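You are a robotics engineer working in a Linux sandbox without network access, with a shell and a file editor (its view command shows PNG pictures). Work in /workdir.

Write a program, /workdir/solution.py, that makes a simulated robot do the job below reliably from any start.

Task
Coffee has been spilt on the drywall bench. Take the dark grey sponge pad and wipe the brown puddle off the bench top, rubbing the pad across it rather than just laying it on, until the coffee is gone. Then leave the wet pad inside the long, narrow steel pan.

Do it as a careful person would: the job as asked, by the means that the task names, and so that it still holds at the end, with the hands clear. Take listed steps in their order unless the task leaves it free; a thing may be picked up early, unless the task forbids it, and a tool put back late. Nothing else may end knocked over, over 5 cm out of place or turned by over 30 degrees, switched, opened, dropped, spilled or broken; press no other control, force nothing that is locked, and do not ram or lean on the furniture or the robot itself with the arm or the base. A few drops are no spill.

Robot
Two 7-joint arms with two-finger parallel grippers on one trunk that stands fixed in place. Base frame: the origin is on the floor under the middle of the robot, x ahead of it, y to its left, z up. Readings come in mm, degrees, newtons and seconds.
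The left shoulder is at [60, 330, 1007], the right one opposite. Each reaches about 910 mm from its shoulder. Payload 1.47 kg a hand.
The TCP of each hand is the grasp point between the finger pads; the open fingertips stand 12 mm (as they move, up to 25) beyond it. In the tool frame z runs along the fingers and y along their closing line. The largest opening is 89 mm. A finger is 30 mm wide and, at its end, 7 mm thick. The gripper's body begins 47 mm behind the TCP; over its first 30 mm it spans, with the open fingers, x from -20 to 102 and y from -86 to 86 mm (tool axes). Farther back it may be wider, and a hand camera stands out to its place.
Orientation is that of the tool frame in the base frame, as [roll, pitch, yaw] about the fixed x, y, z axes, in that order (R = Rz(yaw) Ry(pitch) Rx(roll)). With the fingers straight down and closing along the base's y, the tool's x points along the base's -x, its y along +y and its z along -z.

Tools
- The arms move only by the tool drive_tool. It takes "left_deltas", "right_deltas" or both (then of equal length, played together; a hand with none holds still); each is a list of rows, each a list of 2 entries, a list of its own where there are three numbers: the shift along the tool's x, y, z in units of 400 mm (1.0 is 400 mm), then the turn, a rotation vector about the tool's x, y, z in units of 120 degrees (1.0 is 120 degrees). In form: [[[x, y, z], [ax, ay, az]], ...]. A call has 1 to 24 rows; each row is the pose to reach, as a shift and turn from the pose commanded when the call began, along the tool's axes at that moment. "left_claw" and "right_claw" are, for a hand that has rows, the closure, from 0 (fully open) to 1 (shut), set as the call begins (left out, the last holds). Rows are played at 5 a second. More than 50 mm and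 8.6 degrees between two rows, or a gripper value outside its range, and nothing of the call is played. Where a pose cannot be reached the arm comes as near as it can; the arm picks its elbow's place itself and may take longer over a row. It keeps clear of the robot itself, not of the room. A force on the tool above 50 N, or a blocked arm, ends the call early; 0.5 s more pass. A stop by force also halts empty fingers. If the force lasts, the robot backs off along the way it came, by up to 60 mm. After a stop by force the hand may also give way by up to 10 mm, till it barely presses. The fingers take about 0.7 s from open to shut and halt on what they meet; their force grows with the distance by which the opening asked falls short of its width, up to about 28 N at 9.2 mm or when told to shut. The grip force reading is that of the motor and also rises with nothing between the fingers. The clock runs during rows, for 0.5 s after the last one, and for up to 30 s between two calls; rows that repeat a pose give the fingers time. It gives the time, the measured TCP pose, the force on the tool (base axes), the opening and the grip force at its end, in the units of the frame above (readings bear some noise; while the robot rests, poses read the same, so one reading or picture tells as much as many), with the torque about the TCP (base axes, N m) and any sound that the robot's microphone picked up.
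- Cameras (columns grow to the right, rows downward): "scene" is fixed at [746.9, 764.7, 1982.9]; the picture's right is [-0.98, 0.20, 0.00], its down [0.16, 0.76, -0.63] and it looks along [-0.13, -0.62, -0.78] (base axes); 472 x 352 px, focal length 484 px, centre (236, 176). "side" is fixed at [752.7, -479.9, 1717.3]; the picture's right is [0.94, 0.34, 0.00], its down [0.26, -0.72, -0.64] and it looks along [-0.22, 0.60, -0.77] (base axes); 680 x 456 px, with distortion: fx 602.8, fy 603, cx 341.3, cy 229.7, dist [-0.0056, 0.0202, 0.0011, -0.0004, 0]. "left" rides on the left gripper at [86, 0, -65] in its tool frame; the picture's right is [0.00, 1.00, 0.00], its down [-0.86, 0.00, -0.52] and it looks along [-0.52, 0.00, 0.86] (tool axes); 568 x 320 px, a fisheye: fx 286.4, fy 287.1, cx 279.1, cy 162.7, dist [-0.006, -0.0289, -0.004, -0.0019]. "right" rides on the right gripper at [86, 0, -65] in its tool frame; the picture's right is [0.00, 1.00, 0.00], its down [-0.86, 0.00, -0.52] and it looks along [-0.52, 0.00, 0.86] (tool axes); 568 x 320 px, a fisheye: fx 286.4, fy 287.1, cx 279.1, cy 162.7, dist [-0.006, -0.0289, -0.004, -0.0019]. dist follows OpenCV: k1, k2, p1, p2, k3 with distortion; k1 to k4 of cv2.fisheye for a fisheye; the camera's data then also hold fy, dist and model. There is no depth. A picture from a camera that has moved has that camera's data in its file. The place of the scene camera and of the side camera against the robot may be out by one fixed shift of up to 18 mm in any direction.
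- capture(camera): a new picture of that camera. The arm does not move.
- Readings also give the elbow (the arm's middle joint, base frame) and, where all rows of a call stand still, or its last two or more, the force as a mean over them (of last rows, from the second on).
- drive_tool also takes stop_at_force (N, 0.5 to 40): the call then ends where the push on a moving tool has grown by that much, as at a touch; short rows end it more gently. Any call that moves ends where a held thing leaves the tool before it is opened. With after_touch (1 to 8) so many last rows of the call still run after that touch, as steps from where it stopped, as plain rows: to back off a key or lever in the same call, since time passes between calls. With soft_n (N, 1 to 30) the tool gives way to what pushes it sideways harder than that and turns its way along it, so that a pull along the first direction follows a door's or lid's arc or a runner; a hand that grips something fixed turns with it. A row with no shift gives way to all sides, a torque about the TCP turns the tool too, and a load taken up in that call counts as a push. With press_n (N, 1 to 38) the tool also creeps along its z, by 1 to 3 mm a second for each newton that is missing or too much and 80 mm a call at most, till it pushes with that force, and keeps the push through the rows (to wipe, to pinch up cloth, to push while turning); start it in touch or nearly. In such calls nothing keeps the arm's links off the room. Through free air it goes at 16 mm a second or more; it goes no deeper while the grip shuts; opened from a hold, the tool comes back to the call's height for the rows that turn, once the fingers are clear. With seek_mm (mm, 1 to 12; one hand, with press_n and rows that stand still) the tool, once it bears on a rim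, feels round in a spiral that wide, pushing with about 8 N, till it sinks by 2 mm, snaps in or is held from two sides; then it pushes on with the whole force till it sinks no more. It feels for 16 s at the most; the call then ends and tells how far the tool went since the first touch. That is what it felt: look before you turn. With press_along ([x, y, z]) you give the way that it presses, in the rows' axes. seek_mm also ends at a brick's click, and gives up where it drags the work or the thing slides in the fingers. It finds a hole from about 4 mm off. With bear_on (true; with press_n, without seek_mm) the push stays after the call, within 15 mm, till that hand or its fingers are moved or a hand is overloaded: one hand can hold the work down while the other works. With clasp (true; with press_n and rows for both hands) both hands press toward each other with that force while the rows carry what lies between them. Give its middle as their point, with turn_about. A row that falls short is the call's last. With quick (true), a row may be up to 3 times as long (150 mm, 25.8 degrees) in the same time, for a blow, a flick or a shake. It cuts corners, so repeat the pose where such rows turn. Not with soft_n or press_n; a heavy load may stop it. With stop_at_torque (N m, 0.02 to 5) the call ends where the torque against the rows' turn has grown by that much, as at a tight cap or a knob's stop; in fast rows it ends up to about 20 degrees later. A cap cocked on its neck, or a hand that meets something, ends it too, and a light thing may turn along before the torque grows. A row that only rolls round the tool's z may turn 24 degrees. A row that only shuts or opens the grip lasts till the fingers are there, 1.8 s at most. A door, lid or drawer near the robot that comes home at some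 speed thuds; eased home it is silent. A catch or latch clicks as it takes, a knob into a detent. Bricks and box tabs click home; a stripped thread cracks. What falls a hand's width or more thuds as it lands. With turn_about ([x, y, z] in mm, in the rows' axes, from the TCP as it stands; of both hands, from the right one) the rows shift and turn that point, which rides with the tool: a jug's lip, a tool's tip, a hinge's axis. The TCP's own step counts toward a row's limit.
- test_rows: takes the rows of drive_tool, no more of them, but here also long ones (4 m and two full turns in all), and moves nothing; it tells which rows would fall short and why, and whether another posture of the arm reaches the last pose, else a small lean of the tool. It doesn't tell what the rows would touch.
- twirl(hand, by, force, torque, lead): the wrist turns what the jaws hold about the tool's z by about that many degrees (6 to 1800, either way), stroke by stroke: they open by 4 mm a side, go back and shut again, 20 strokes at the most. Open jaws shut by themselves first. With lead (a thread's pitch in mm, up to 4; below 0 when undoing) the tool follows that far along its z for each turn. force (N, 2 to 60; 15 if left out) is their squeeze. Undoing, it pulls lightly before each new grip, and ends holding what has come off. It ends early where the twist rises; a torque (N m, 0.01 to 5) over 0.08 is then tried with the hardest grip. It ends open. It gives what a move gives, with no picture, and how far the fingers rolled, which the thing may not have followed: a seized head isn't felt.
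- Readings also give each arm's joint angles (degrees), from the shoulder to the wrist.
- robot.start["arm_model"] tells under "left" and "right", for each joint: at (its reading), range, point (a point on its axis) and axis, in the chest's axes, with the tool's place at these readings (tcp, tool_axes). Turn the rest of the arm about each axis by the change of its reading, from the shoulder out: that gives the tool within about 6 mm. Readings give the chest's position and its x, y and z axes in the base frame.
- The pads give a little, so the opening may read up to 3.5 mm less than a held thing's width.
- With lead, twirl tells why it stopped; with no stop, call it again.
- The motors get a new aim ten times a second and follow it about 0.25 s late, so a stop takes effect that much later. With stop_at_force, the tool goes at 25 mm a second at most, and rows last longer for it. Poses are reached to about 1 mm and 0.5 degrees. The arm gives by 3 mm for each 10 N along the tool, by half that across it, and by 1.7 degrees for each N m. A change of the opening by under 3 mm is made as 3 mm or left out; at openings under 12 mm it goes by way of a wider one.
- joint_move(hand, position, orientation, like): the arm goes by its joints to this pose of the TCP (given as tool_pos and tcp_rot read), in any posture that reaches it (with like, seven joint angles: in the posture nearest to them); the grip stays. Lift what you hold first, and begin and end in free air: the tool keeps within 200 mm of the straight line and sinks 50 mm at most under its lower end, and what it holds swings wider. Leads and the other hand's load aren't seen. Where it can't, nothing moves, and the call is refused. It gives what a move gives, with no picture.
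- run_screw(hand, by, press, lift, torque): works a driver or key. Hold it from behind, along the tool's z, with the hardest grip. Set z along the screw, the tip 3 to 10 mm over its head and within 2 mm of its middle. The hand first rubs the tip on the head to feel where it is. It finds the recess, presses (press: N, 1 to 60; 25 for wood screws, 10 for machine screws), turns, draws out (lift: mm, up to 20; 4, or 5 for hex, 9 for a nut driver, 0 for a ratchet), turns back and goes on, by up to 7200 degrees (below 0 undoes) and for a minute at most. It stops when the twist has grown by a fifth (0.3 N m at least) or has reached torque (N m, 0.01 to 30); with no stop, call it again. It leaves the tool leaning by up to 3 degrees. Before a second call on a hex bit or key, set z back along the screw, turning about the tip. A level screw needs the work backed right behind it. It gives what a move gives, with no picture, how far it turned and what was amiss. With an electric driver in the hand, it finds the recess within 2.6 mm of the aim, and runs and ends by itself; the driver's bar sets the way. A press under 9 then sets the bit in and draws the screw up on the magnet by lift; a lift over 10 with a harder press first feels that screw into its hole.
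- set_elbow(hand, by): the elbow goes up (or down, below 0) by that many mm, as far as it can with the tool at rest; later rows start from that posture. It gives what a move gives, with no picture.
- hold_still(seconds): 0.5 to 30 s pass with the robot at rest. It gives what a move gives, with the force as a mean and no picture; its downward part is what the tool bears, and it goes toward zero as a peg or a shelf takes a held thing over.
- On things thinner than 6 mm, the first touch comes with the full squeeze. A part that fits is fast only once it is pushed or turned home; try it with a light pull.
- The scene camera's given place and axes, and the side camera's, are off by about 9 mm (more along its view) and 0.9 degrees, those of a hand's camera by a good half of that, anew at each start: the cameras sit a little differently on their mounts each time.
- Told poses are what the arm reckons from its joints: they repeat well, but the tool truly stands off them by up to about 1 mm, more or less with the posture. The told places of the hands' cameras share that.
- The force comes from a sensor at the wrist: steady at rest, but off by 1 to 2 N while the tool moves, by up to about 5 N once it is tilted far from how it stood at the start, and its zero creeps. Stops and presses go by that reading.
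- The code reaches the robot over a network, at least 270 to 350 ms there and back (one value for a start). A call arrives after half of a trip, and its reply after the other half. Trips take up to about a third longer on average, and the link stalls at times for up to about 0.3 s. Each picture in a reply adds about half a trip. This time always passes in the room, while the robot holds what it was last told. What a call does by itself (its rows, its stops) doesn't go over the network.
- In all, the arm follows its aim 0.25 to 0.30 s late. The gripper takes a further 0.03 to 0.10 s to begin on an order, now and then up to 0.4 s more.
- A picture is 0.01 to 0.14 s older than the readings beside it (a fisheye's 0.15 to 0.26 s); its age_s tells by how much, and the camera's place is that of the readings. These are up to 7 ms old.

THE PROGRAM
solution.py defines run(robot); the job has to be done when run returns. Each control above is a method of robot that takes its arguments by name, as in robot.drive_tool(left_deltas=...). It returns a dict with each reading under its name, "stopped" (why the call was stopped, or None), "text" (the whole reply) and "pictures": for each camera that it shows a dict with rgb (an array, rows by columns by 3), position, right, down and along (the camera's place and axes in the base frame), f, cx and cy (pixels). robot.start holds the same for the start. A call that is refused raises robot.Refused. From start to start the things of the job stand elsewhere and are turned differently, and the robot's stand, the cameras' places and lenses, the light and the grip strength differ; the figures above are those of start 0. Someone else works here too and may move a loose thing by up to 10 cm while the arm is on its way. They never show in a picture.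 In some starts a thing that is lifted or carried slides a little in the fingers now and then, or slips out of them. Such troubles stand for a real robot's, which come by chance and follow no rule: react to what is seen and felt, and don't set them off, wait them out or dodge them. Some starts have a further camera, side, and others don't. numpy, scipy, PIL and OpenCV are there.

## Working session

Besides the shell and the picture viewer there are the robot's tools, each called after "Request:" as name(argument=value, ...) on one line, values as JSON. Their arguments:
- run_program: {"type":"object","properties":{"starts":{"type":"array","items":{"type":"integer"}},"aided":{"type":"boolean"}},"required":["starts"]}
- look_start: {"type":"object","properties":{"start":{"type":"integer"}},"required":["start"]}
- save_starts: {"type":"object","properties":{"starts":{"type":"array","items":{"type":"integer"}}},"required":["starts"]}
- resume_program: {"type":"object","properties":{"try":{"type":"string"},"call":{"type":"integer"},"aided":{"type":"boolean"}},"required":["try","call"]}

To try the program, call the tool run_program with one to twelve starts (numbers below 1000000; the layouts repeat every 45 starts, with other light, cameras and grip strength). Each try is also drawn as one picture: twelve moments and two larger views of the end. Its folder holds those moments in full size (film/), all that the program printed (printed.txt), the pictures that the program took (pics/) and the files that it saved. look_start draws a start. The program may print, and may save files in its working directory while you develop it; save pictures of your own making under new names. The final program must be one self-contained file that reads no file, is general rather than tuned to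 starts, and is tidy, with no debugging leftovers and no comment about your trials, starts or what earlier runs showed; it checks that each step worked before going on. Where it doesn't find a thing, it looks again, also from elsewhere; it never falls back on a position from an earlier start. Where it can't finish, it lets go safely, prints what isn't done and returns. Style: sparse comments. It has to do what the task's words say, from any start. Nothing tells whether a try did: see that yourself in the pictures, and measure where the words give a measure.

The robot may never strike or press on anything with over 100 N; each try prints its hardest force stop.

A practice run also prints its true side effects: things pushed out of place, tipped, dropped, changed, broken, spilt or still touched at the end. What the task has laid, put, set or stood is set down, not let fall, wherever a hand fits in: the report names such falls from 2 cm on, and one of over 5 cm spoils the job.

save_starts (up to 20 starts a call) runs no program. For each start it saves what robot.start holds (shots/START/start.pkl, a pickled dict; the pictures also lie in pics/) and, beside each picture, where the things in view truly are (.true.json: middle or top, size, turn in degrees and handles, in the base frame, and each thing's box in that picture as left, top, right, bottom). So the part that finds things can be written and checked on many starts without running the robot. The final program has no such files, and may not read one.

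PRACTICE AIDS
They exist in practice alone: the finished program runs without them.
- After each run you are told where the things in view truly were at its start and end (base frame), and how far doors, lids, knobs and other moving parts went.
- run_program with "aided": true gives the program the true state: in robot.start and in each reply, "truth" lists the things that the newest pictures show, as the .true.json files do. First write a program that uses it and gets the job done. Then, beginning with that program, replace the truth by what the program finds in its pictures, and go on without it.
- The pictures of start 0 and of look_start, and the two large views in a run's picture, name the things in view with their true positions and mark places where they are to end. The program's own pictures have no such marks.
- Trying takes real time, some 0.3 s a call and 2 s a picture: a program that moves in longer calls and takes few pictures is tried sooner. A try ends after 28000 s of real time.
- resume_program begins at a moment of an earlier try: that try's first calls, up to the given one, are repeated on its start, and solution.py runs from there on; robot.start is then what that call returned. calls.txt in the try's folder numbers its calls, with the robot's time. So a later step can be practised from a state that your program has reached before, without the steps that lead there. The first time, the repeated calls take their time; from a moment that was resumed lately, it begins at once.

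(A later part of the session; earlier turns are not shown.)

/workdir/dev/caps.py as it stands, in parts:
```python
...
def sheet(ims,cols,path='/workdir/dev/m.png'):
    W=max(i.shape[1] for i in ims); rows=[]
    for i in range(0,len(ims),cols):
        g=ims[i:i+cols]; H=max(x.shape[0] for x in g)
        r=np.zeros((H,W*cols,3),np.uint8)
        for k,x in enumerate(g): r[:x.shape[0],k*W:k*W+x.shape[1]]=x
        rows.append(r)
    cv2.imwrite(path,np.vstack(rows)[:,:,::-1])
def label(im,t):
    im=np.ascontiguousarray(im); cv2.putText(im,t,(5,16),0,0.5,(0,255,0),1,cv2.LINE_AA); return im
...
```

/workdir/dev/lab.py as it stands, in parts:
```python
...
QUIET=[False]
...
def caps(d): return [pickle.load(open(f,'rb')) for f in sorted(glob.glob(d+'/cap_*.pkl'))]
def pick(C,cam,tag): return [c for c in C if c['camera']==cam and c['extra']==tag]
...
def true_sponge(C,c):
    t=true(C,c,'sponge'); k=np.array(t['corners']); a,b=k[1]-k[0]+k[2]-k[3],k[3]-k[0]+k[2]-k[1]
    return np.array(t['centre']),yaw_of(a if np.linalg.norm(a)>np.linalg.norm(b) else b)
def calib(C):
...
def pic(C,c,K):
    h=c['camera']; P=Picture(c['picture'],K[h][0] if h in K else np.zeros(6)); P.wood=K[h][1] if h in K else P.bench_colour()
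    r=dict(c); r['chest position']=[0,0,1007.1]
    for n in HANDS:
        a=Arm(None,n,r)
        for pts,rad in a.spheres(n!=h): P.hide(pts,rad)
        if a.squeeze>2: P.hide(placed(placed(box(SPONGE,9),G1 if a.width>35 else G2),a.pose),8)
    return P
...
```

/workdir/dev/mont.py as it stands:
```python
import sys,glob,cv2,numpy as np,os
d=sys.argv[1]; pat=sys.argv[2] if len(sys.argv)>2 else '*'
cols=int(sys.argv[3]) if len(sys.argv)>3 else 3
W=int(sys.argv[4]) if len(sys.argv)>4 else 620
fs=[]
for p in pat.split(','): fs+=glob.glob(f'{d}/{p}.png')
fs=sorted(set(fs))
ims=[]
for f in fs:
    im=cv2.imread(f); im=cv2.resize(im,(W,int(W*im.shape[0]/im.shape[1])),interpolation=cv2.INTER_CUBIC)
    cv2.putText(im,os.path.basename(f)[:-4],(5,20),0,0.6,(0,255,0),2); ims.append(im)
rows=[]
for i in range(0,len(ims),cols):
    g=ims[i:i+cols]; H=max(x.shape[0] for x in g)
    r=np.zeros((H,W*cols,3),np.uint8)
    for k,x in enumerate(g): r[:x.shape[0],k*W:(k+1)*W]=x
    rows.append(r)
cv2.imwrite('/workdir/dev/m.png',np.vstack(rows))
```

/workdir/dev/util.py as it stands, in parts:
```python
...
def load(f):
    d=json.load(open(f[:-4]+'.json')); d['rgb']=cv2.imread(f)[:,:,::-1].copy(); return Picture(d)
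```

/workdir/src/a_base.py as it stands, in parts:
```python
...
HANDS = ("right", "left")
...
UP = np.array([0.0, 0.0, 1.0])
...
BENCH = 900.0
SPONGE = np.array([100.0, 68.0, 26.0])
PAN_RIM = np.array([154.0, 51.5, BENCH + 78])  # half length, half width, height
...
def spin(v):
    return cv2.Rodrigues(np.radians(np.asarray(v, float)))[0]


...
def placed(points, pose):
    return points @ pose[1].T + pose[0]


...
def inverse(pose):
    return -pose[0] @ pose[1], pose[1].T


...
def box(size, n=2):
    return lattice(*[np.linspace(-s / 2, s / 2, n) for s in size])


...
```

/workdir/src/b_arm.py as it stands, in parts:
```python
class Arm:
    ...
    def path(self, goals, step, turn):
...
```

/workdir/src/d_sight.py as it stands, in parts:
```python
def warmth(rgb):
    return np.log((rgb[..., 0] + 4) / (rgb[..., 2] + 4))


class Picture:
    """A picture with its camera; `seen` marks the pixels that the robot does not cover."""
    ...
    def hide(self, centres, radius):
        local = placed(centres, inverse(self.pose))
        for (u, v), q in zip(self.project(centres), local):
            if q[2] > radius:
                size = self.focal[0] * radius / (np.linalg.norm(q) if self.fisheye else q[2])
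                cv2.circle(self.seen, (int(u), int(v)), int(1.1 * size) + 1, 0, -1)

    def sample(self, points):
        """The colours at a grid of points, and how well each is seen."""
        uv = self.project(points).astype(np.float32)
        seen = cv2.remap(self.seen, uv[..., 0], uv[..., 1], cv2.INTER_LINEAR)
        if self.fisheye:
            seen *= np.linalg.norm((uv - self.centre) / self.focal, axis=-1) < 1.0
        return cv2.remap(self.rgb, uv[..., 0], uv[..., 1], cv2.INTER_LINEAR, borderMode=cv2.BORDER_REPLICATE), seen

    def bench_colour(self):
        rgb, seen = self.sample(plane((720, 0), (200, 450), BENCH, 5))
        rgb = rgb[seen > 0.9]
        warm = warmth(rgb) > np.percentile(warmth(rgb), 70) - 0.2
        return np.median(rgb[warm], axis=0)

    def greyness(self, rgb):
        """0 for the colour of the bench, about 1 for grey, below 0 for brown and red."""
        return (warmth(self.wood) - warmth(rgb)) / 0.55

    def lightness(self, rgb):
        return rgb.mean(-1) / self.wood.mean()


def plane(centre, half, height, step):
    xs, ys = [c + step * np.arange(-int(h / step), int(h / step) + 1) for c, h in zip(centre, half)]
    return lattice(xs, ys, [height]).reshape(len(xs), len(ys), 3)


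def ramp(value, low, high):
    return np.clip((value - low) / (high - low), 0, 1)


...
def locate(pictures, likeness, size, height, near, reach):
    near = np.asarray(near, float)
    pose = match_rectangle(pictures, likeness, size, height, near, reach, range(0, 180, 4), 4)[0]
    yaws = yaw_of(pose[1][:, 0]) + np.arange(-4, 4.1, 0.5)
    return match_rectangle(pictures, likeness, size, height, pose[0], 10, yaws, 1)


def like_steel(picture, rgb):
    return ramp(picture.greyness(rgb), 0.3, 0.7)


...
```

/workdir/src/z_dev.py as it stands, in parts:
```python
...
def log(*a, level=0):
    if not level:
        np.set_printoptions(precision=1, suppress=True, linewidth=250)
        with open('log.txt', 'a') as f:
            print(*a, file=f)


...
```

View /workdir/dev/m.png

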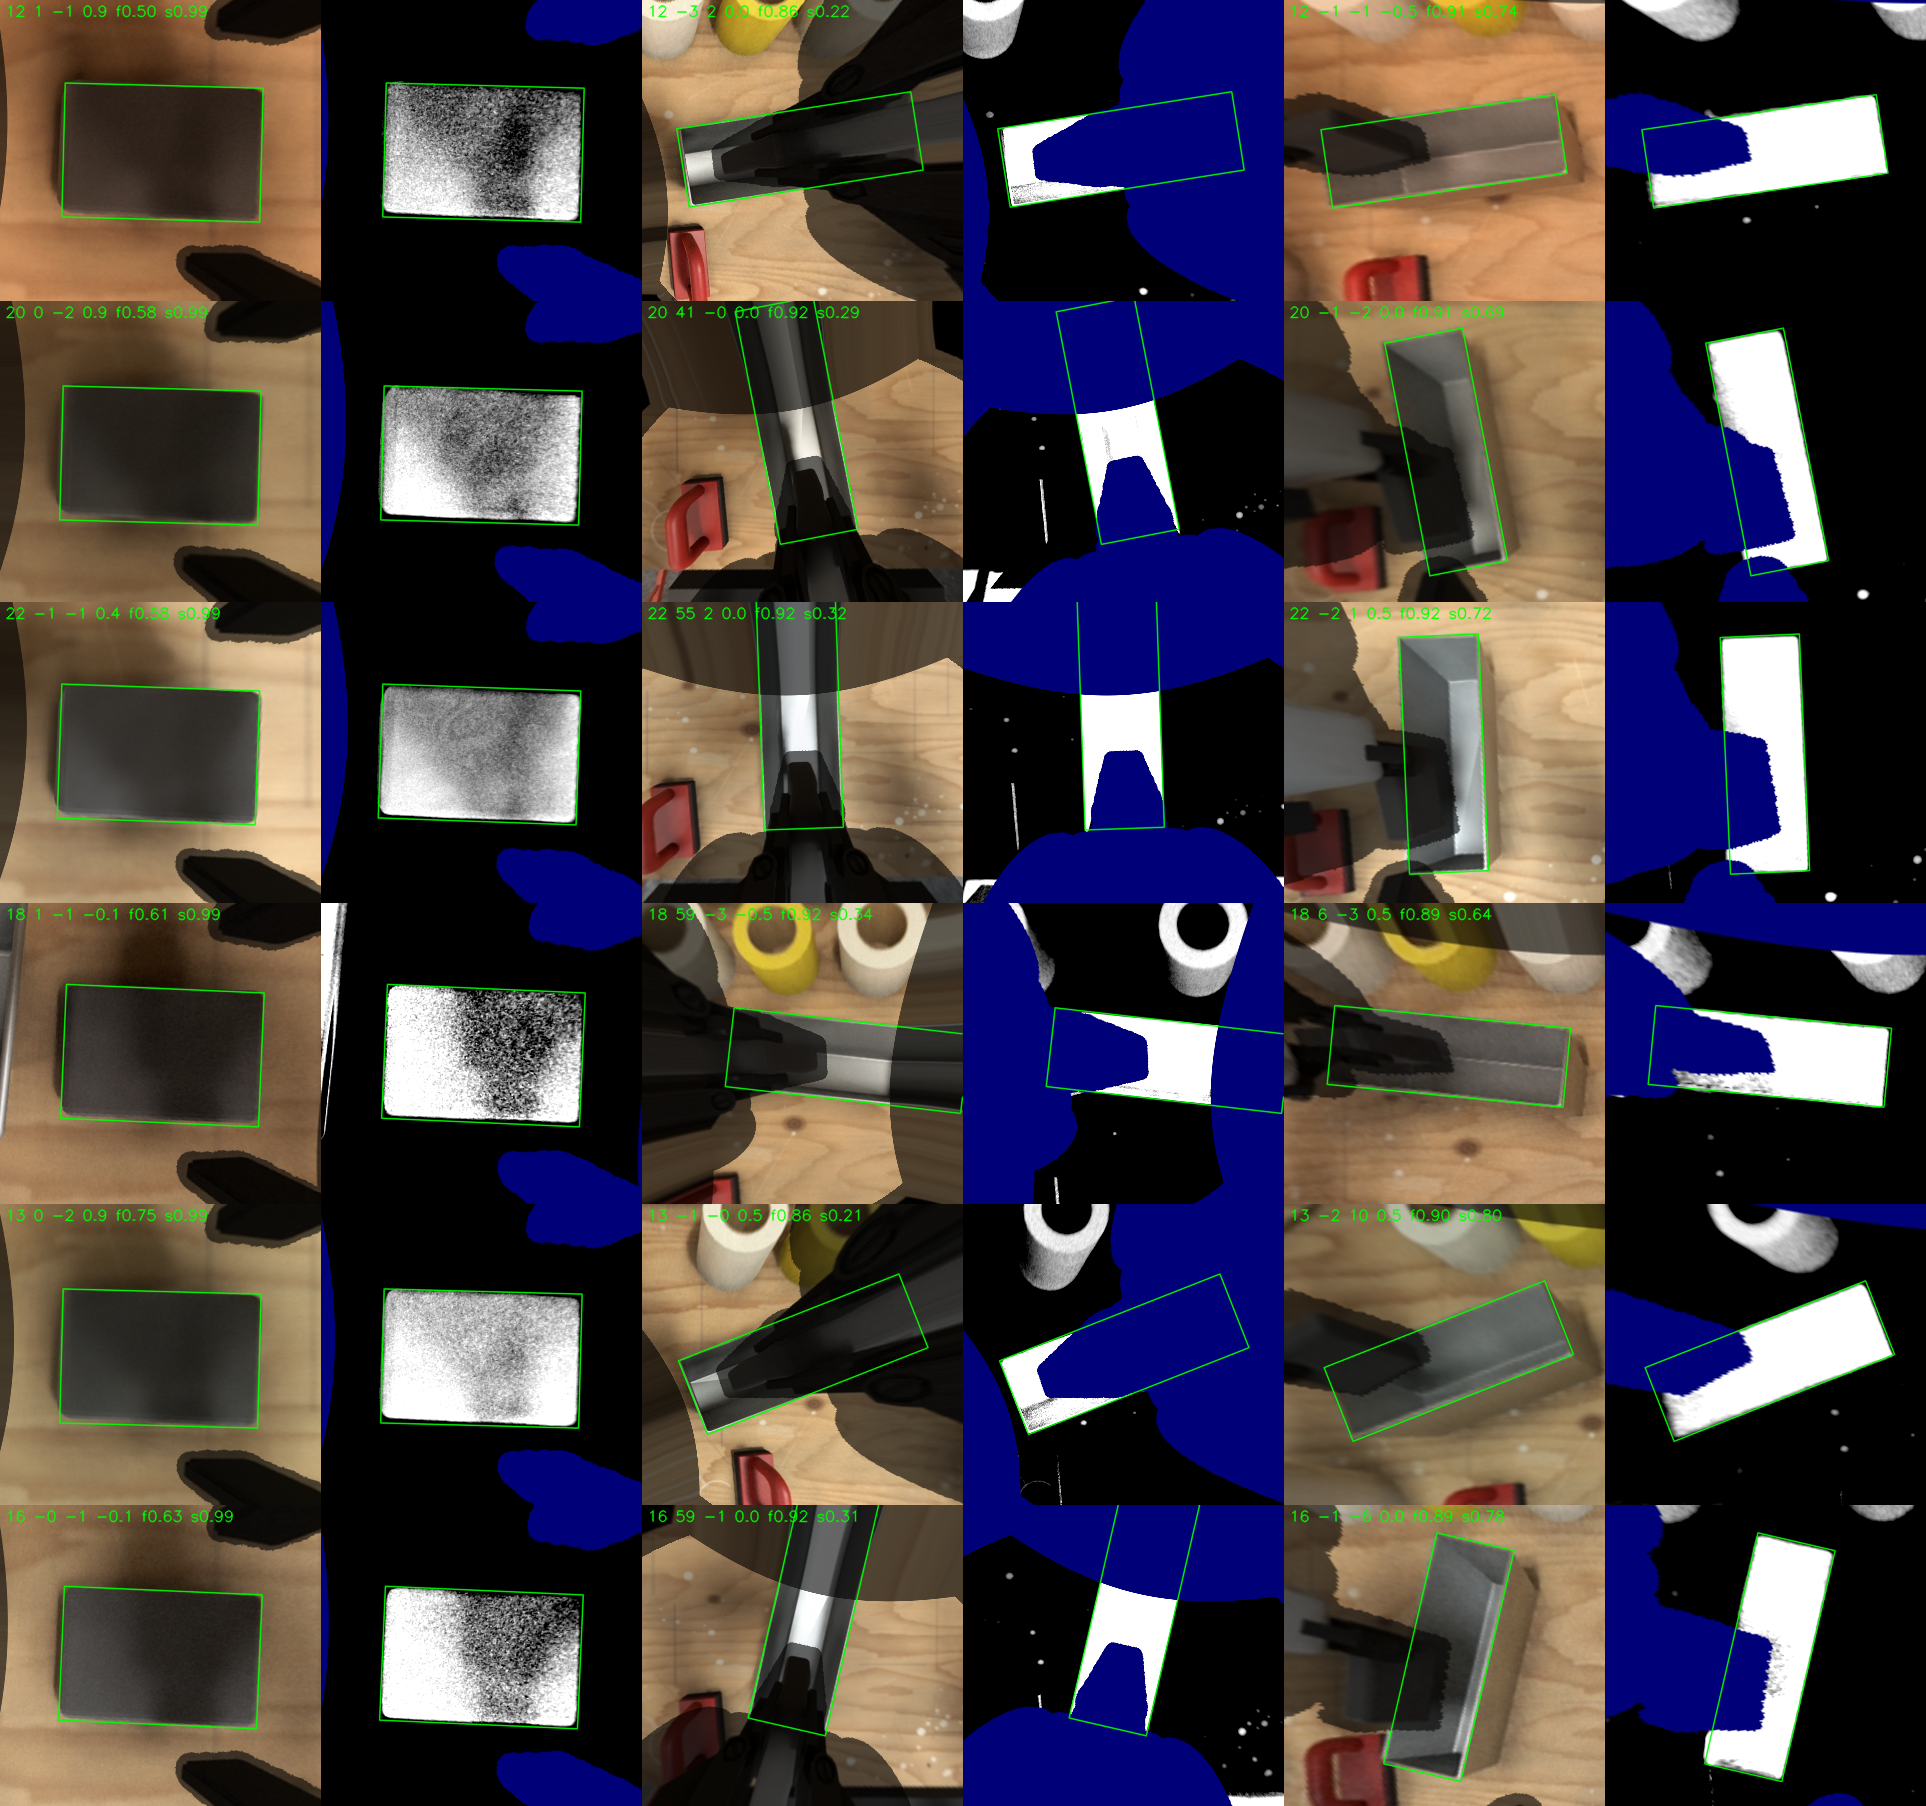

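```bash
cd /workdir; cat > /tmp/t3.py <<'E'
exec(open('/workdir/dev/lab.py').read())
QUIET[0]=True
S=[];W=[];Pn=[];Co=[];Co2=[]
for d in sorted(glob.glob('/workdir/runs/012*')):
    C=caps(d); K=calib(C)
    for h,tag in (('right','survey'),('right','hover'),('right','near'),('left','survey')):
        c=pick(C,h,tag)[0]; P=pic(C,c,K); tc,ty=true_sponge(C,c)
        g=placed(plane((0,0),(42,26),12,1),(tc,spin(ty*UP))); rgb,seen=P.sample(g); rgb=cv2.blur(rgb,(3,3))
        S.append(np.c_[P.lightness(rgb)[seen>.9],P.greyness(rgb)[seen>.9]][::5])
        if h=='right':
            g=placed(plane((0,0),(70,70),-13,1),(tc,spin(ty*UP))); rgb,seen=P.sample(g); rgb=cv2.blur(rgb,(3,3))
            P.hide(placed(box(SPONGE,9),(tc,spin(ty*UP))),7); seen=P.sample(g)[1]
            W.append(np.c_[P.lightness(rgb)[seen>.9],P.greyness(rgb)[seen>.9]][::5])
        if tag=='survey':
            rgb,seen=P.sample(plane(tc[:2]+[-165,-50],(20,16),900,1)); Co.append(np.c_[P.lightness(rgb)[seen>.9],P.greyness(rgb)[seen>.9]])
    c=pick(C,'right','end')[0]; P=pic(C,c,K); rgb,seen=P.sample(plane(tc[:2]+[-165,-50],(70,70),900,2)); Co2.append(np.c_[P.lightness(rgb)[seen>.9],P.greyness(rgb)[seen>.9]])
im=np.zeros((800,1200,3),np.float32)
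for D,col in ((S,(0,1,1)),(W,(1,1,0)),(Co,(1,0,0)),(Co2,(0,1,0))):
    D=np.vstack(D); H=np.histogram2d(D[:,1],D[:,0],bins=(400,600),range=((-3,2),(0,1.5)))[0][::-1]
    H=cv2.resize(np.log1p(H)/4,(1200,800),interpolation=cv2.INTER_NEAREST).clip(0,1); im=np.maximum(im,H[...,None]*col)
im=np.ascontiguousarray((im*255).astype(np.uint8))
for g in np.arange(-3,2.1,.5): y=int((2-g)*160); cv2.line(im,(0,y),(1200,y),(70,70,70)); cv2.putText(im,'%.1f'%g,(0,y),0,.5,(255,255,255))
for l in np.arange(0,1.5,.1): x=int(l*800); cv2.line(im,(x,0),(x,800),(70,70,70)); cv2.putText(im,'%.1f'%l,(x,790),0,.5,(255,255,255))
sheet([im],1)
E
python3 /tmp/t3.py
```

```text
(no output)
```

View /workdir/dev/m.png

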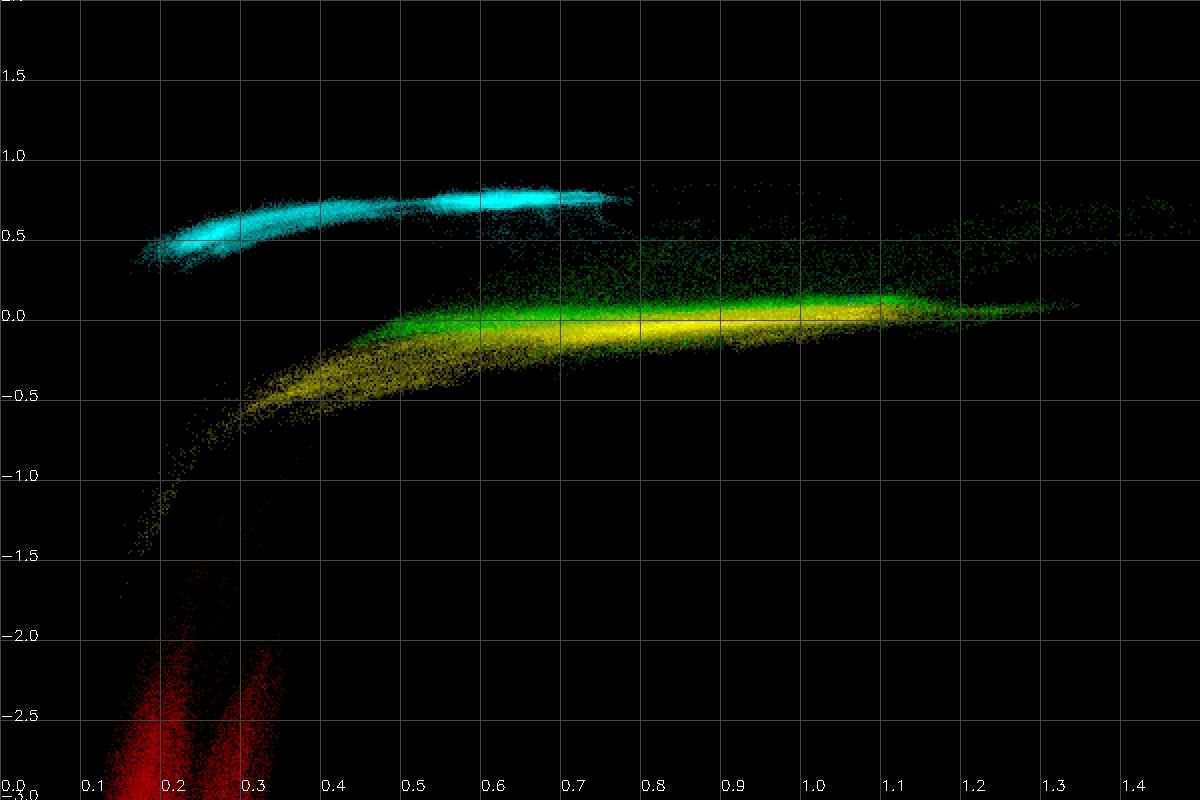

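```bash
cd /workdir; python3 - <<'E'
s=open('src/d_sight.py').read()
s=s.replace('''        return (warmth(self.wood) - warmth(rgb)) / 0.55
''','''        shade = 0.14 / np.clip(self.lightness(rgb), 0.17, 1) - 0.14
        return (warmth(self.wood) - warmth(rgb)) / 0.55 + shade
''').replace("ramp(picture.greyness(rgb), 0.3, 0.7)","ramp(picture.greyness(rgb), 0.25, 0.6)")
s+='''

def brownness(picture, rgb):
    """About 0 for the bench and for red or yellow things, above 1 for coffee."""
    hue = np.log((rgb + 4) / (picture.wood + 4))
    red, yellow = hue[..., 0] - hue[..., 1], hue[..., 1] - hue[..., 2]
    return np.minimum(-picture.greyness(rgb), 5 * np.minimum(red, yellow))
'''
open('src/d_sight.py','w').write(s)
E
grep -n "" runs/008_start1/printed.txt | cut -c1-130 | sed -n 1,200p | grep -v "name" | tail -42; python3 dev/mont.py runs/008_start1/pics '0[1-5]*right' 4 480
```

```text
1: t 5.1 right [760.2, -158.1, 977.2] [173.1, -10.1, 89.4] cmd [ 760.  -158.7  975.9] F [0.1, -0.1, 0.4] w 88.8 g 0.0 stop False
2: t 7.4 right [766.4, -150.7, 928.0] [173.2, -10.1, 89.4] cmd [ 766. -150.  927.] F [0.1, -0.2, 0.0] w 88.8 g 0.0 stop False
3:grip 50 t 9.5 right [766.0, -150.6, 928.9] [172.9, -10.1, 89.4] cmd [ 766. -150.  927.] F [1.1, -0.6, 3.0] w 51.6 g 5.4 stop Fal
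4: t 13.1 right [690.2, -330.1, 930.3] [173.3, -10.2, 89.0] cmd [ 690. -330.  930.] F [0.2, -0.6, 1.4] w 51.6 g 5.3 stop False
5:grip 88 t 15.1 right [690.2, -329.9, 930.2] [173.3, -10.2, 89.0] cmd [ 690. -330.  930.] F [-0.1, -0.3, 0.0] w 88.3 g 0.0 stop F
6: t 16.6 right [690.0, -330.1, 989.8] [173.3, -10.2, 89.0] cmd [ 690. -330.  990.] F [0.4, 0.1, 0.4] w 88.3 g 0.1 stop False
9: t 19.0 right [691.0, -328.1, 974.2] [-180.0, 0.1, 88.1] cmd [ 691. -328.  975.] F [0.0, 0.3, 0.1] w 35.6 g 0.0 stop False
10:pressed t 21.3 right [692.4, -328.0, 943.9] [179.5, 0.0, 88.1] cmd [ 691. -328.  937.] F [-0.7, -0.5, 9.8] w 35.9 g 1.3 stop Fa
13:grip 8 t 24.3 right [692.8, -328.4, 944.6] [179.5, 0.1, 88.1] cmd [ 691. -328.  937.] F [0.4, -0.1, 10.2] w 8.4 g 6.0 stop Fals
16:lifted t 26.3 right [691.1, -328.3, 979.4] [-179.8, 0.2, 88.1] cmd [ 691. -328.  980.] F [0.1, 0.3, -0.3] w 8.1 g 0.0 stop True
17:   TEXT ['stopped in row 4 (right hand): the held thing left the tool; the commanded pose is now the measured one']
20: t 28.1 right [690.6, -327.8, 950.7] [-179.9, 0.1, 88.1] cmd [ 691. -328.  950.] F [0.9, 0.4, 2.1] w 8.1 g 0.0 stop False
21:grip 50 t 30.2 right [690.8, -327.7, 949.7] [-179.9, 0.1, 88.1] cmd [ 691. -328.  950.] F [0.3, -0.1, 0.7] w 50.0 g 0.0 stop Fa
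22: t 31.5 right [690.9, -327.8, 989.6] [-180.0, 0.2, 88.1] cmd [ 691. -328.  990.] F [0.2, 0.5, -0.2] w 50.0 g 0.0 stop False
25: t 35.8 right [675.7, -328.0, 975.1] [-179.9, 0.2, 178.1] cmd [ 676. -328.  975.] F [0.3, 0.1, -0.1] w 44.8 g 0.1 stop False
26:pressed t 38.0 right [676.7, -328.0, 943.9] [180.0, 0.7, 178.1] cmd [ 676. -328.  937.] F [-0.9, 0.2, 9.1] w 45.6 g 0.9 stop Fa
29:grip 10 t 40.6 right [677.4, -327.5, 944.7] [179.8, 0.8, 178.0] cmd [ 676. -328.  937.] F [-0.7, 0.1, 9.8] w 10.5 g 4.3 stop Fa
32:lifted t 42.7 right [675.4, -327.9, 980.0] [179.8, 0.3, 178.0] cmd [ 676. -328.  980.] F [-0.3, 0.0, -0.1] w 8.9 g 0.1 stop Tru
33:   TEXT ['stopped in row 4 (right hand): the held thing left the tool; the commanded pose is now the measured one']
36: t 44.7 right [676.4, -328.0, 950.7] [179.8, 0.3, 178.0] cmd [ 676. -328.  950.] F [0.0, -0.1, 1.9] w 8.9 g 0.1 stop False
37:grip 50 t 46.8 right [676.3, -328.0, 950.1] [-179.9, 0.2, 178.0] cmd [ 676. -328.  950.] F [0.2, -0.3, -0.1] w 49.7 g 0.0 stop 
38: t 48.1 right [676.3, -327.8, 989.9] [180.0, 0.2, 178.0] cmd [ 676. -328.  990.] F [-0.1, -0.1, 0.0] w 49.7 g 0.0 stop False
41: t 50.1 right [676.5, -326.7, 975.1] [-179.9, 0.2, 178.0] cmd [ 676. -327.  975.] F [0.3, 0.4, 0.3] w 59.7 g 0.1 stop False
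42:pressed t 52.4 right [677.4, -326.9, 941.6] [-179.9, 0.6, 178.0] cmd [ 676. -327.  935.] F [-0.4, -0.6, 8.0] w 60.5 g 2.3 stop 
45:grip 20 t 55.7 right [678.1, -327.7, 944.8] [-179.9, 0.7, 177.9] cmd [ 676. -327.  935.] F [-1.0, -0.4, 12.8] w 21.9 g 6.7 stop
48:lifted t 57.7 right [674.3, -326.5, 969.7] [179.8, -0.7, 178.2] cmd [ 676. -327.  980.] F [-0.2, -0.2, -0.1] w 19.7 g 0.2 stop 
49:   TEXT ['stopped in row 4 (right hand): the held thing left the tool; the commanded pose is now the measured one']
52: t 59.5 right [676.4, -327.0, 950.6] [-180.0, -0.1, 178.2] cmd [ 676. -327.  950.] F [-0.6, 0.5, 3.2] w 19.7 g 0.0 stop False
53:grip 50 t 61.6 right [676.3, -327.1, 949.6] [-180.0, -0.1, 178.2] cmd [ 676. -327.  950.] F [0.0, 0.3, 0.7] w 50.5 g 0.1 stop F
54: t 63.7 right [676.1, -326.9, 989.9] [-180.0, -0.1, 178.2] cmd [ 676. -327.  990.] F [-0.1, 0.0, 0.4] w 50.5 g 0.1 stop False
```

View /workdir/dev/m.png

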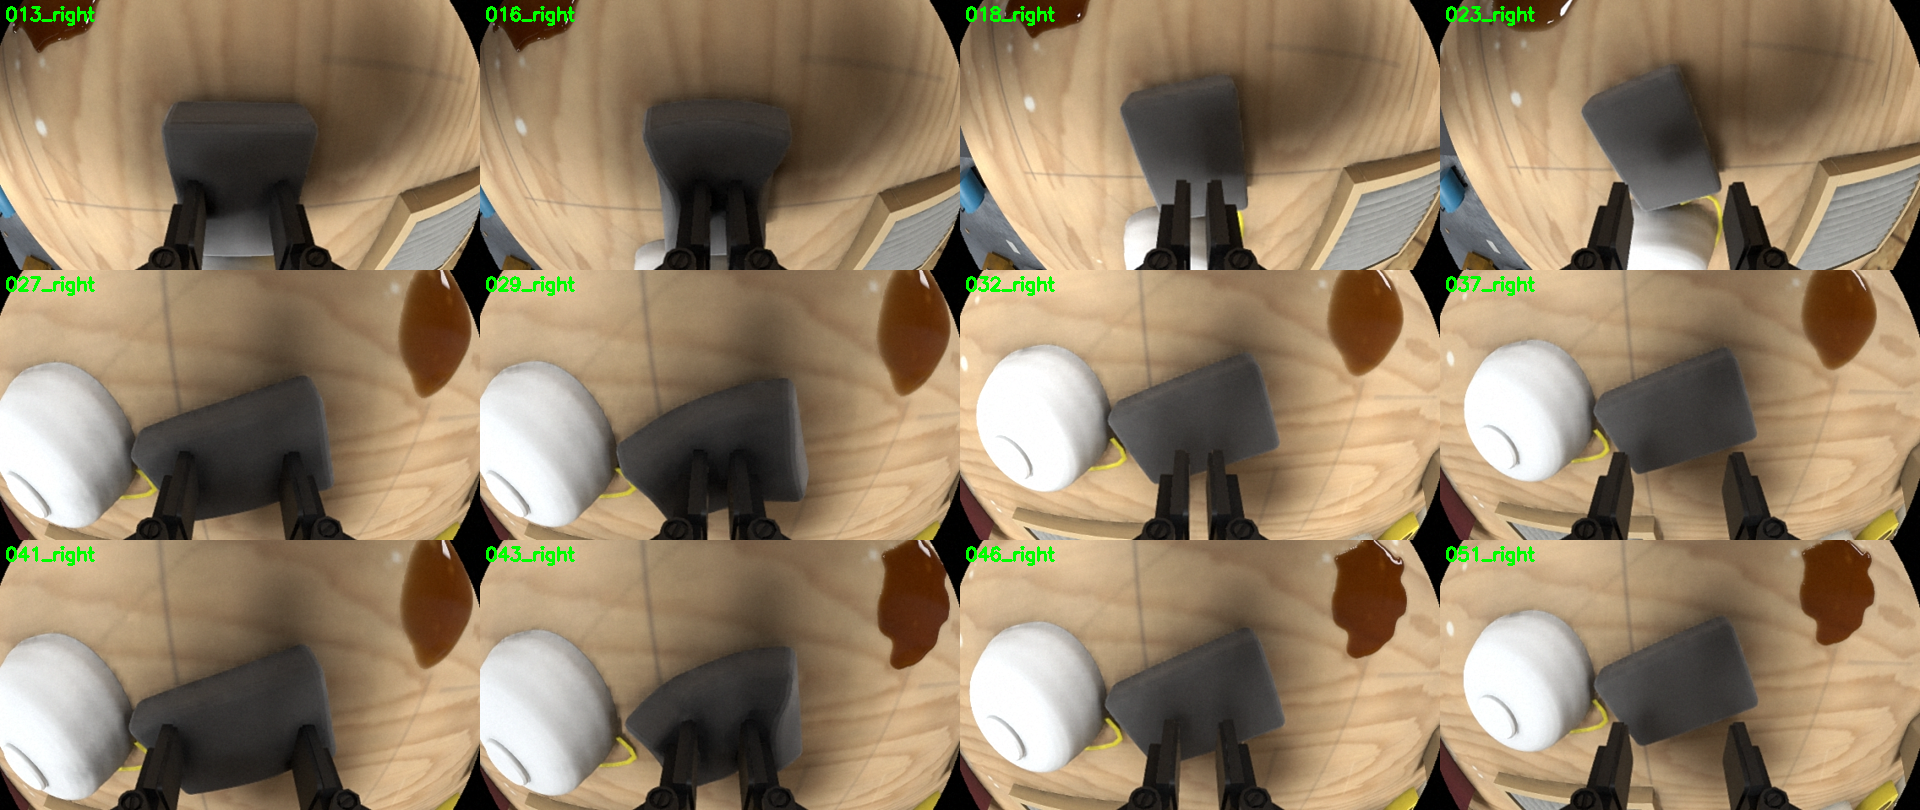

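```bash
cd /workdir; ls runs/003*/pics runs/004*/pics runs/005*/pics| grep png | tr '\n' ' '; cat > /tmp/t4.py <<'E'
exec(open('/workdir/dev/lab.py').read())
QUIET[0]=True
ims=[]
def show(P,c,t,half=(130,130),step=1.2):
    g=plane(c,half,900,step); rgb,seen=P.sample(g); B=brownness(P,cv2.GaussianBlur(rgb,(0,0),1.2))*seen
    b=np.dstack([ramp(B,0.0,0.5)*255,ramp(B,0.5,1)*255,ramp(B,1,1.5)*255+(1-seen)*90]).astype(np.uint8)
    ims.append(label(np.hstack([rgb.astype(np.uint8)[::-1,::-1],b[::-1,::-1]]),t))
def ld(f):
    d=json.load(open(f[:-4]+'.json')); d['rgb']=cv2.imread(f)[:,:,::-1].copy(); return Picture(d)
for r,c in (('003_start5',(601,-250)),('004_start5',(601,-250)),('005_start17',(601,-250))):
    for f in sorted(glob.glob(f'/workdir/runs/{r}/pics/*.png')):
        cam=f.split('_')[-1][:-4]; n=int(os.path.basename(f)[:3])
        if n==0: continue
        P=ld(f); P.wood=ld(f'/workdir/runs/{r}/pics/000_{cam}.png').bench_colour()
        rgb,seen=P.sample(plane(c,(40,40),900,2))
        if seen.mean()>.9 and (P.greyness(rgb)<.3).mean()>.6: show(P,c,r[:3]+' '+os.path.basename(f))
for d in sorted(glob.glob('/workdir/runs/012*'))[:6]:
    C=caps(d); K=calib(C)
    for h,tag in (('right','survey'),('right','end')):
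        c=pick(C,h,tag)[0]; P=pic(C,c,K); show(P,true_sponge(C,C[0])[0][:2]+[-165,-50],d[-7:]+tag)
sheet(ims,4)
E
python3 /tmp/t4.py
```

```text
000_left.png 000_right.png 000_scene.png 000_side.png 004_right.png 006_right.png 007_side.png 016_right.png 017_side.png 020_right.png 021_side.png 000_left.png 000_right.png 000_scene.png 000_side.png 005_right.png 007_right.png 008_scene.png 010_right.png 018_right.png 019_scene.png 021_right.png 022_scene.png 024_right.png 025_scene.png 029_right.png 030_scene.png 032_right.png 033_scene.png 000_left.png 000_right.png 000_scene.png 000_side.png 002_right.png 005_right.png 008_right.png 010_scene.png 011_side.png 015_right.png 016_scene.png 017_side.png 021_right.png 022_scene.png 023_side.png 026_right.png 027_scene.png 028_side.png 
```

View /workdir/dev/m.png

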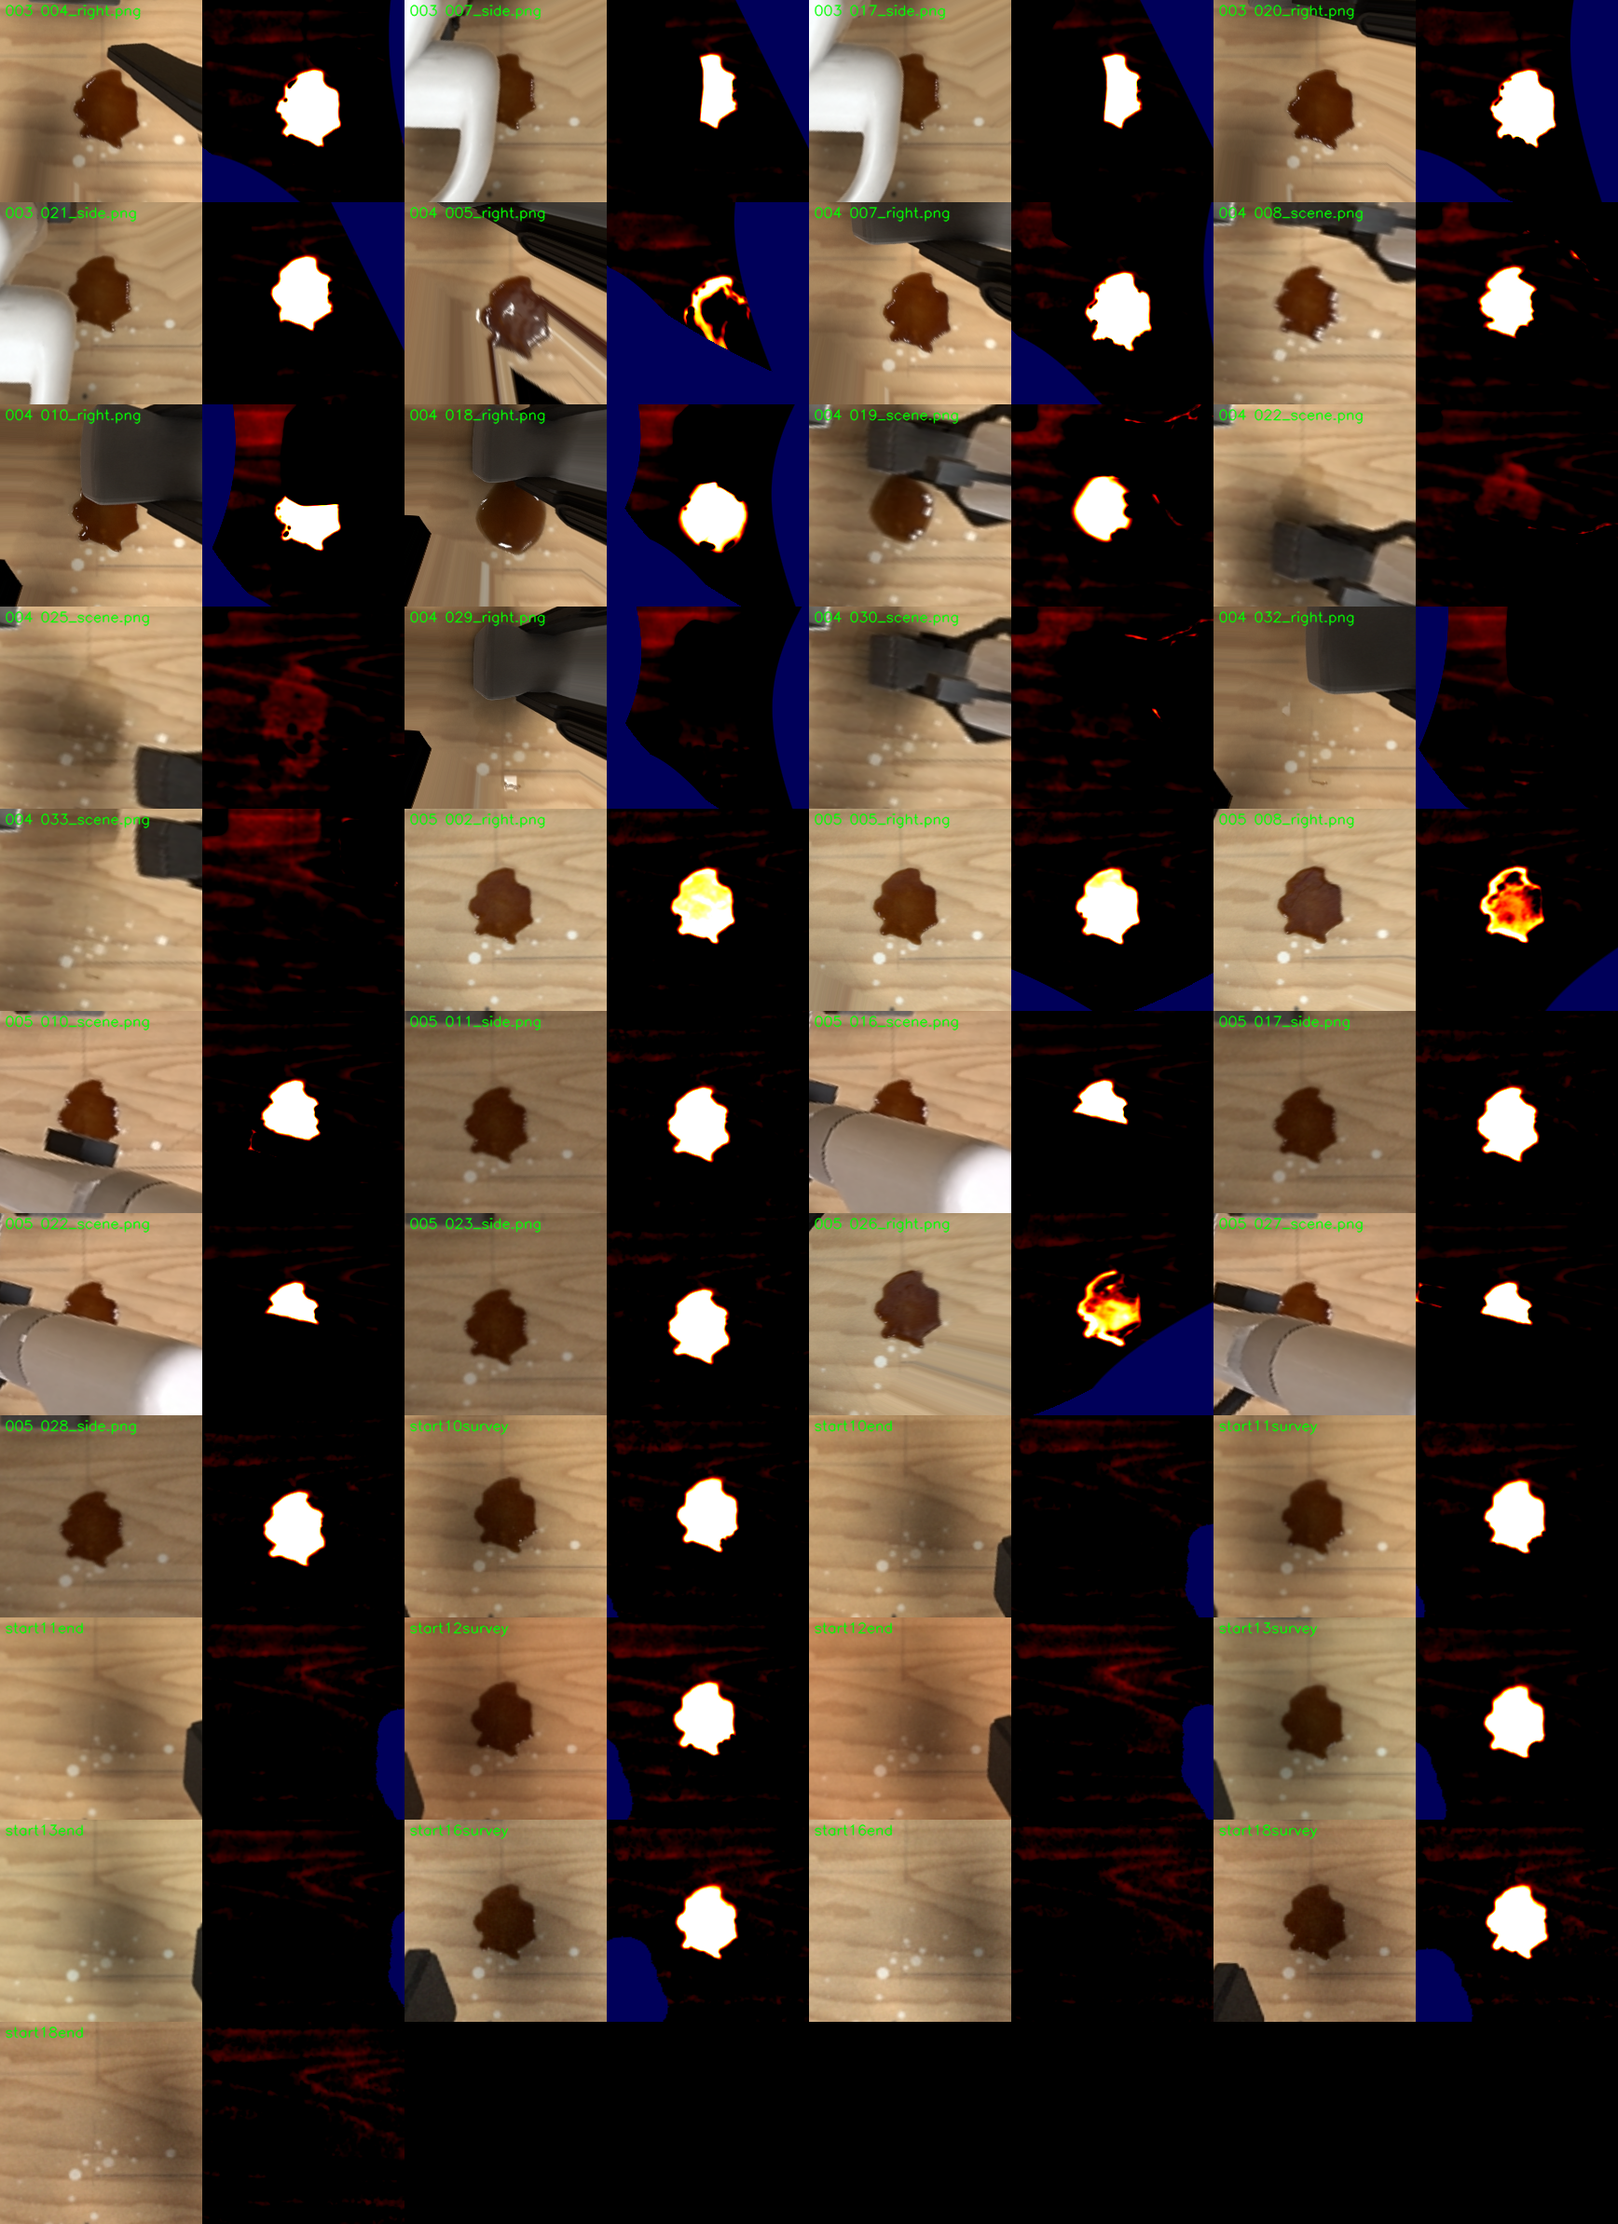

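```bash
cd /workdir; cat >> src/d_sight.py <<'E'


def find_coffee(pictures, centre, half, level, least):
    """Patches of at least `least` mm2 that look browner than `level`, largest first."""
    grid = plane(centre, half, BENCH, 1.5)
    brown = np.zeros(grid.shape[:2])
    for picture in pictures:
        rgb, seen = picture.sample(grid)
        brown = np.maximum(brown, seen * brownness(picture, cv2.GaussianBlur(rgb, (0, 0), 1)))
    labels, count = ndimage.label(brown > level)
    sizes = np.bincount(labels.ravel())
    return [grid[labels == n][:, :2] for n in sorted(range(1, count + 1), key=lambda n: -sizes[n]) if sizes[n] * 1.5 ** 2 >= least]


class Clutter:
    """The room taken by other things: all space through which no camera sees bare bench."""
    STEP, LAYER = 5, 15

    def __init__(self, pictures, known):
        self.grid = plane((720, 0), (360, 700), BENCH, self.STEP)
        taken = ~known(self.grid)
        self.distance = []
        for layer in range(11):
            watched = np.zeros_like(taken)
            for picture in pictures:
                rgb, seen = picture.sample(self.grid + (layer + 0.3) * self.LAYER * UP)
                taken &= (seen < 0.9) | (np.abs(picture.greyness(rgb) + 0.05) > 0.4)
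                watched |= seen >= 0.9
            taken = ndimage.binary_opening(taken & watched, np.ones((5, 5)))
            self.distance.append(ndimage.distance_transform_edt(~taken) * self.STEP - 5 if taken.any() else np.full(taken.shape, 99))
        self.distance = np.array(self.distance)

    def room(self, points):
        cells = np.round((points - self.grid[0, 0] - 12 * UP) / [self.STEP, self.STEP, self.LAYER]).astype(int)
        i, j, k = np.clip(cells, 0, np.array(self.distance.shape)[[1, 2, 0]] - 1).T
        return self.distance[k, i, j].min()
E
cat > /tmp/t5.py <<'E'
exec(open('/workdir/dev/lab.py').read())
QUIET[0]=True
ims=[]; ims2=[]
for d in sorted(glob.glob('/workdir/runs/012*')):
    C=caps(d); K=calib(C)
    Ps=[pic(C,pick(C,h,t)[0],K) for t in ('survey','start') for h in HANDS]
    t0=time.time()
    pan,pf,ps=locate(Ps[:2],like_steel,(308,103),978,(720,0),(260,480))
    t1=time.time()
    sp,sf,ss=locate(Ps[:1],like_sponge,(98,66),922,(720,0),(260,480))
    t2=time.time()
    co=find_coffee(Ps[:2],(700,0),(260,500),0.8,300)
    def known(g):
        return (np.abs(placed(g,inverse(pan))[...,:2])<PAN_RIM[:2]+15).all(-1)|(np.abs(placed(g,inverse(sp))[...,:2])<SPONGE[:2]/2+15).all(-1)|(np.linalg.norm(g[...,:2]-co[0].mean(0),axis=-1)<65)
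    cl=Clutter(Ps,known)
    print(d[-7:],pan[0],round(pf,2),round(ps,2),sp[0],round(sf,2),round(ss,2),[(c.mean(0),len(c)*2.25) for c in co],round(t1-t0,1),round(t2-t1,1),round(time.time()-t2,1))
    H=(cl.distance<0).sum(0); rgb=Ps[0].sample(cl.grid)[0]; rgb2=Ps[1].sample(cl.grid)[0]; rgb[:,140:]=rgb2[:,140:]
    im=rgb.astype(np.uint8); col=cv2.applyColorMap((H*23).astype(np.uint8),cv2.COLORMAP_JET)[:,:,::-1]; im[H>0]=col[H>0]
    ims.append(label(cv2.resize(im[::-1,::-1],None,fx=2.2,fy=2.2,interpolation=0),d[-7:]))
    for tag in ('survey','end'):
        P=pic(C,pick(C,'left',tag)[0],K); g=placed(plane((0,0),(150,55),-45,1),pan).transpose(1,0,2); rgb,seen=P.sample(g); rgb=cv2.GaussianBlur(rgb,(0,0),1.5)
        hue=np.log((rgb+4)/(P.wood+4)); v=hue[...,0]-hue[...,1]
        f=lambda x:np.dstack([x*255]*3).astype(np.uint8)
        ims2.append(np.hstack([rgb.astype(np.uint8),f(ramp(P.greyness(rgb),.5,1.3)),f(ramp(v,-.28,-.08))]))
sheet(ims,3); sheet(ims2,2,'/workdir/dev/m1.png')
E
python3 /tmp/t5.py
```

```text
start10 [727.4 269.  978. ] 0.85 1.0 [ 765.7 -152.7  922. ] 0.84 1.0 [(array([ 601., -199.]), 5404.5)] 0.6 0.4 0.3
start11 [734.7 177.4 978. ] 0.89 1.0 [ 762.8 -150.6  922. ] 0.85 1.0 [(array([ 601.7, -204.5]), 5751.0)] 0.6 0.3 0.3
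start12 [744.2 122.  978. ] 0.86 1.0 [ 762.9 -148.6  922. ] 0.85 1.0 [(array([ 602.7, -200.3]), 5573.25)] 0.6 0.3 0.3
start13 [764.7 239.2 978. ] 0.86 1.0 [ 757.8 -150.4  922. ] 0.86 1.0 [(array([ 597.6, -198.6]), 4817.25)] 0.6 0.3 0.3
start16 [709.1 107.6 978. ] 0.85 1.0 [ 761.4 -102.9  922. ] 0.85 1.0 [(array([ 600.6, -149.7]), 4891.5)] 0.6 0.3 0.3
start18 [806.3 113.6 978. ] 0.8 1.0 [ 761.4 -103.5  922. ] 0.85 1.0 [(array([ 601.4, -153.4]), 5247.0), (array([546.8, 358.8]), 353.25)] 0.5 0.3 0.3
start19 [716.7 191.3 978. ] 0.86 1.0 [ 763.4 -103.6  922. ] 0.84 1.0 [(array([ 601.4, -149.4]), 5402.25)] 0.5 0.3 0.3
start20 [676.5  17.3 978. ] 0.89 0.98 [ 761.1 -198.6  922. ] 0.85 1.0 [(array([ 601.3, -249.1]), 5150.25)] 0.6 0.3 0.3
start21 [731.5  -4.  978. ] 0.84 1.0 [ 758.8 -151.4  922. ] 0.86 1.0 [(array([ 599.2, -200.7]), 5067.0)] 0.5 0.3 0.3
start22 [676.9 -17.  978. ] 0.83 0.95 [ 761.2 -196.6  922. ] 0.85 1.0 [(array([ 601.1, -242.3]), 5370.75)] 0.5 0.3 0.3
start23 [732.2 104.1 978. ] 0.83 1.0 [ 766.6 -198.   922. ] 0.85 1.0 [(array([ 601.9, -253.2]), 5942.25)] 0.6 0.3 0.3
_start5 [758.1  84.4 978. ] 0.88 1.0 [ 760.9 -202.6  922. ] 0.86 1.0 [(array([ 600.5, -255.5]), 5580.0)] 0.5 0.3 0.3
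```

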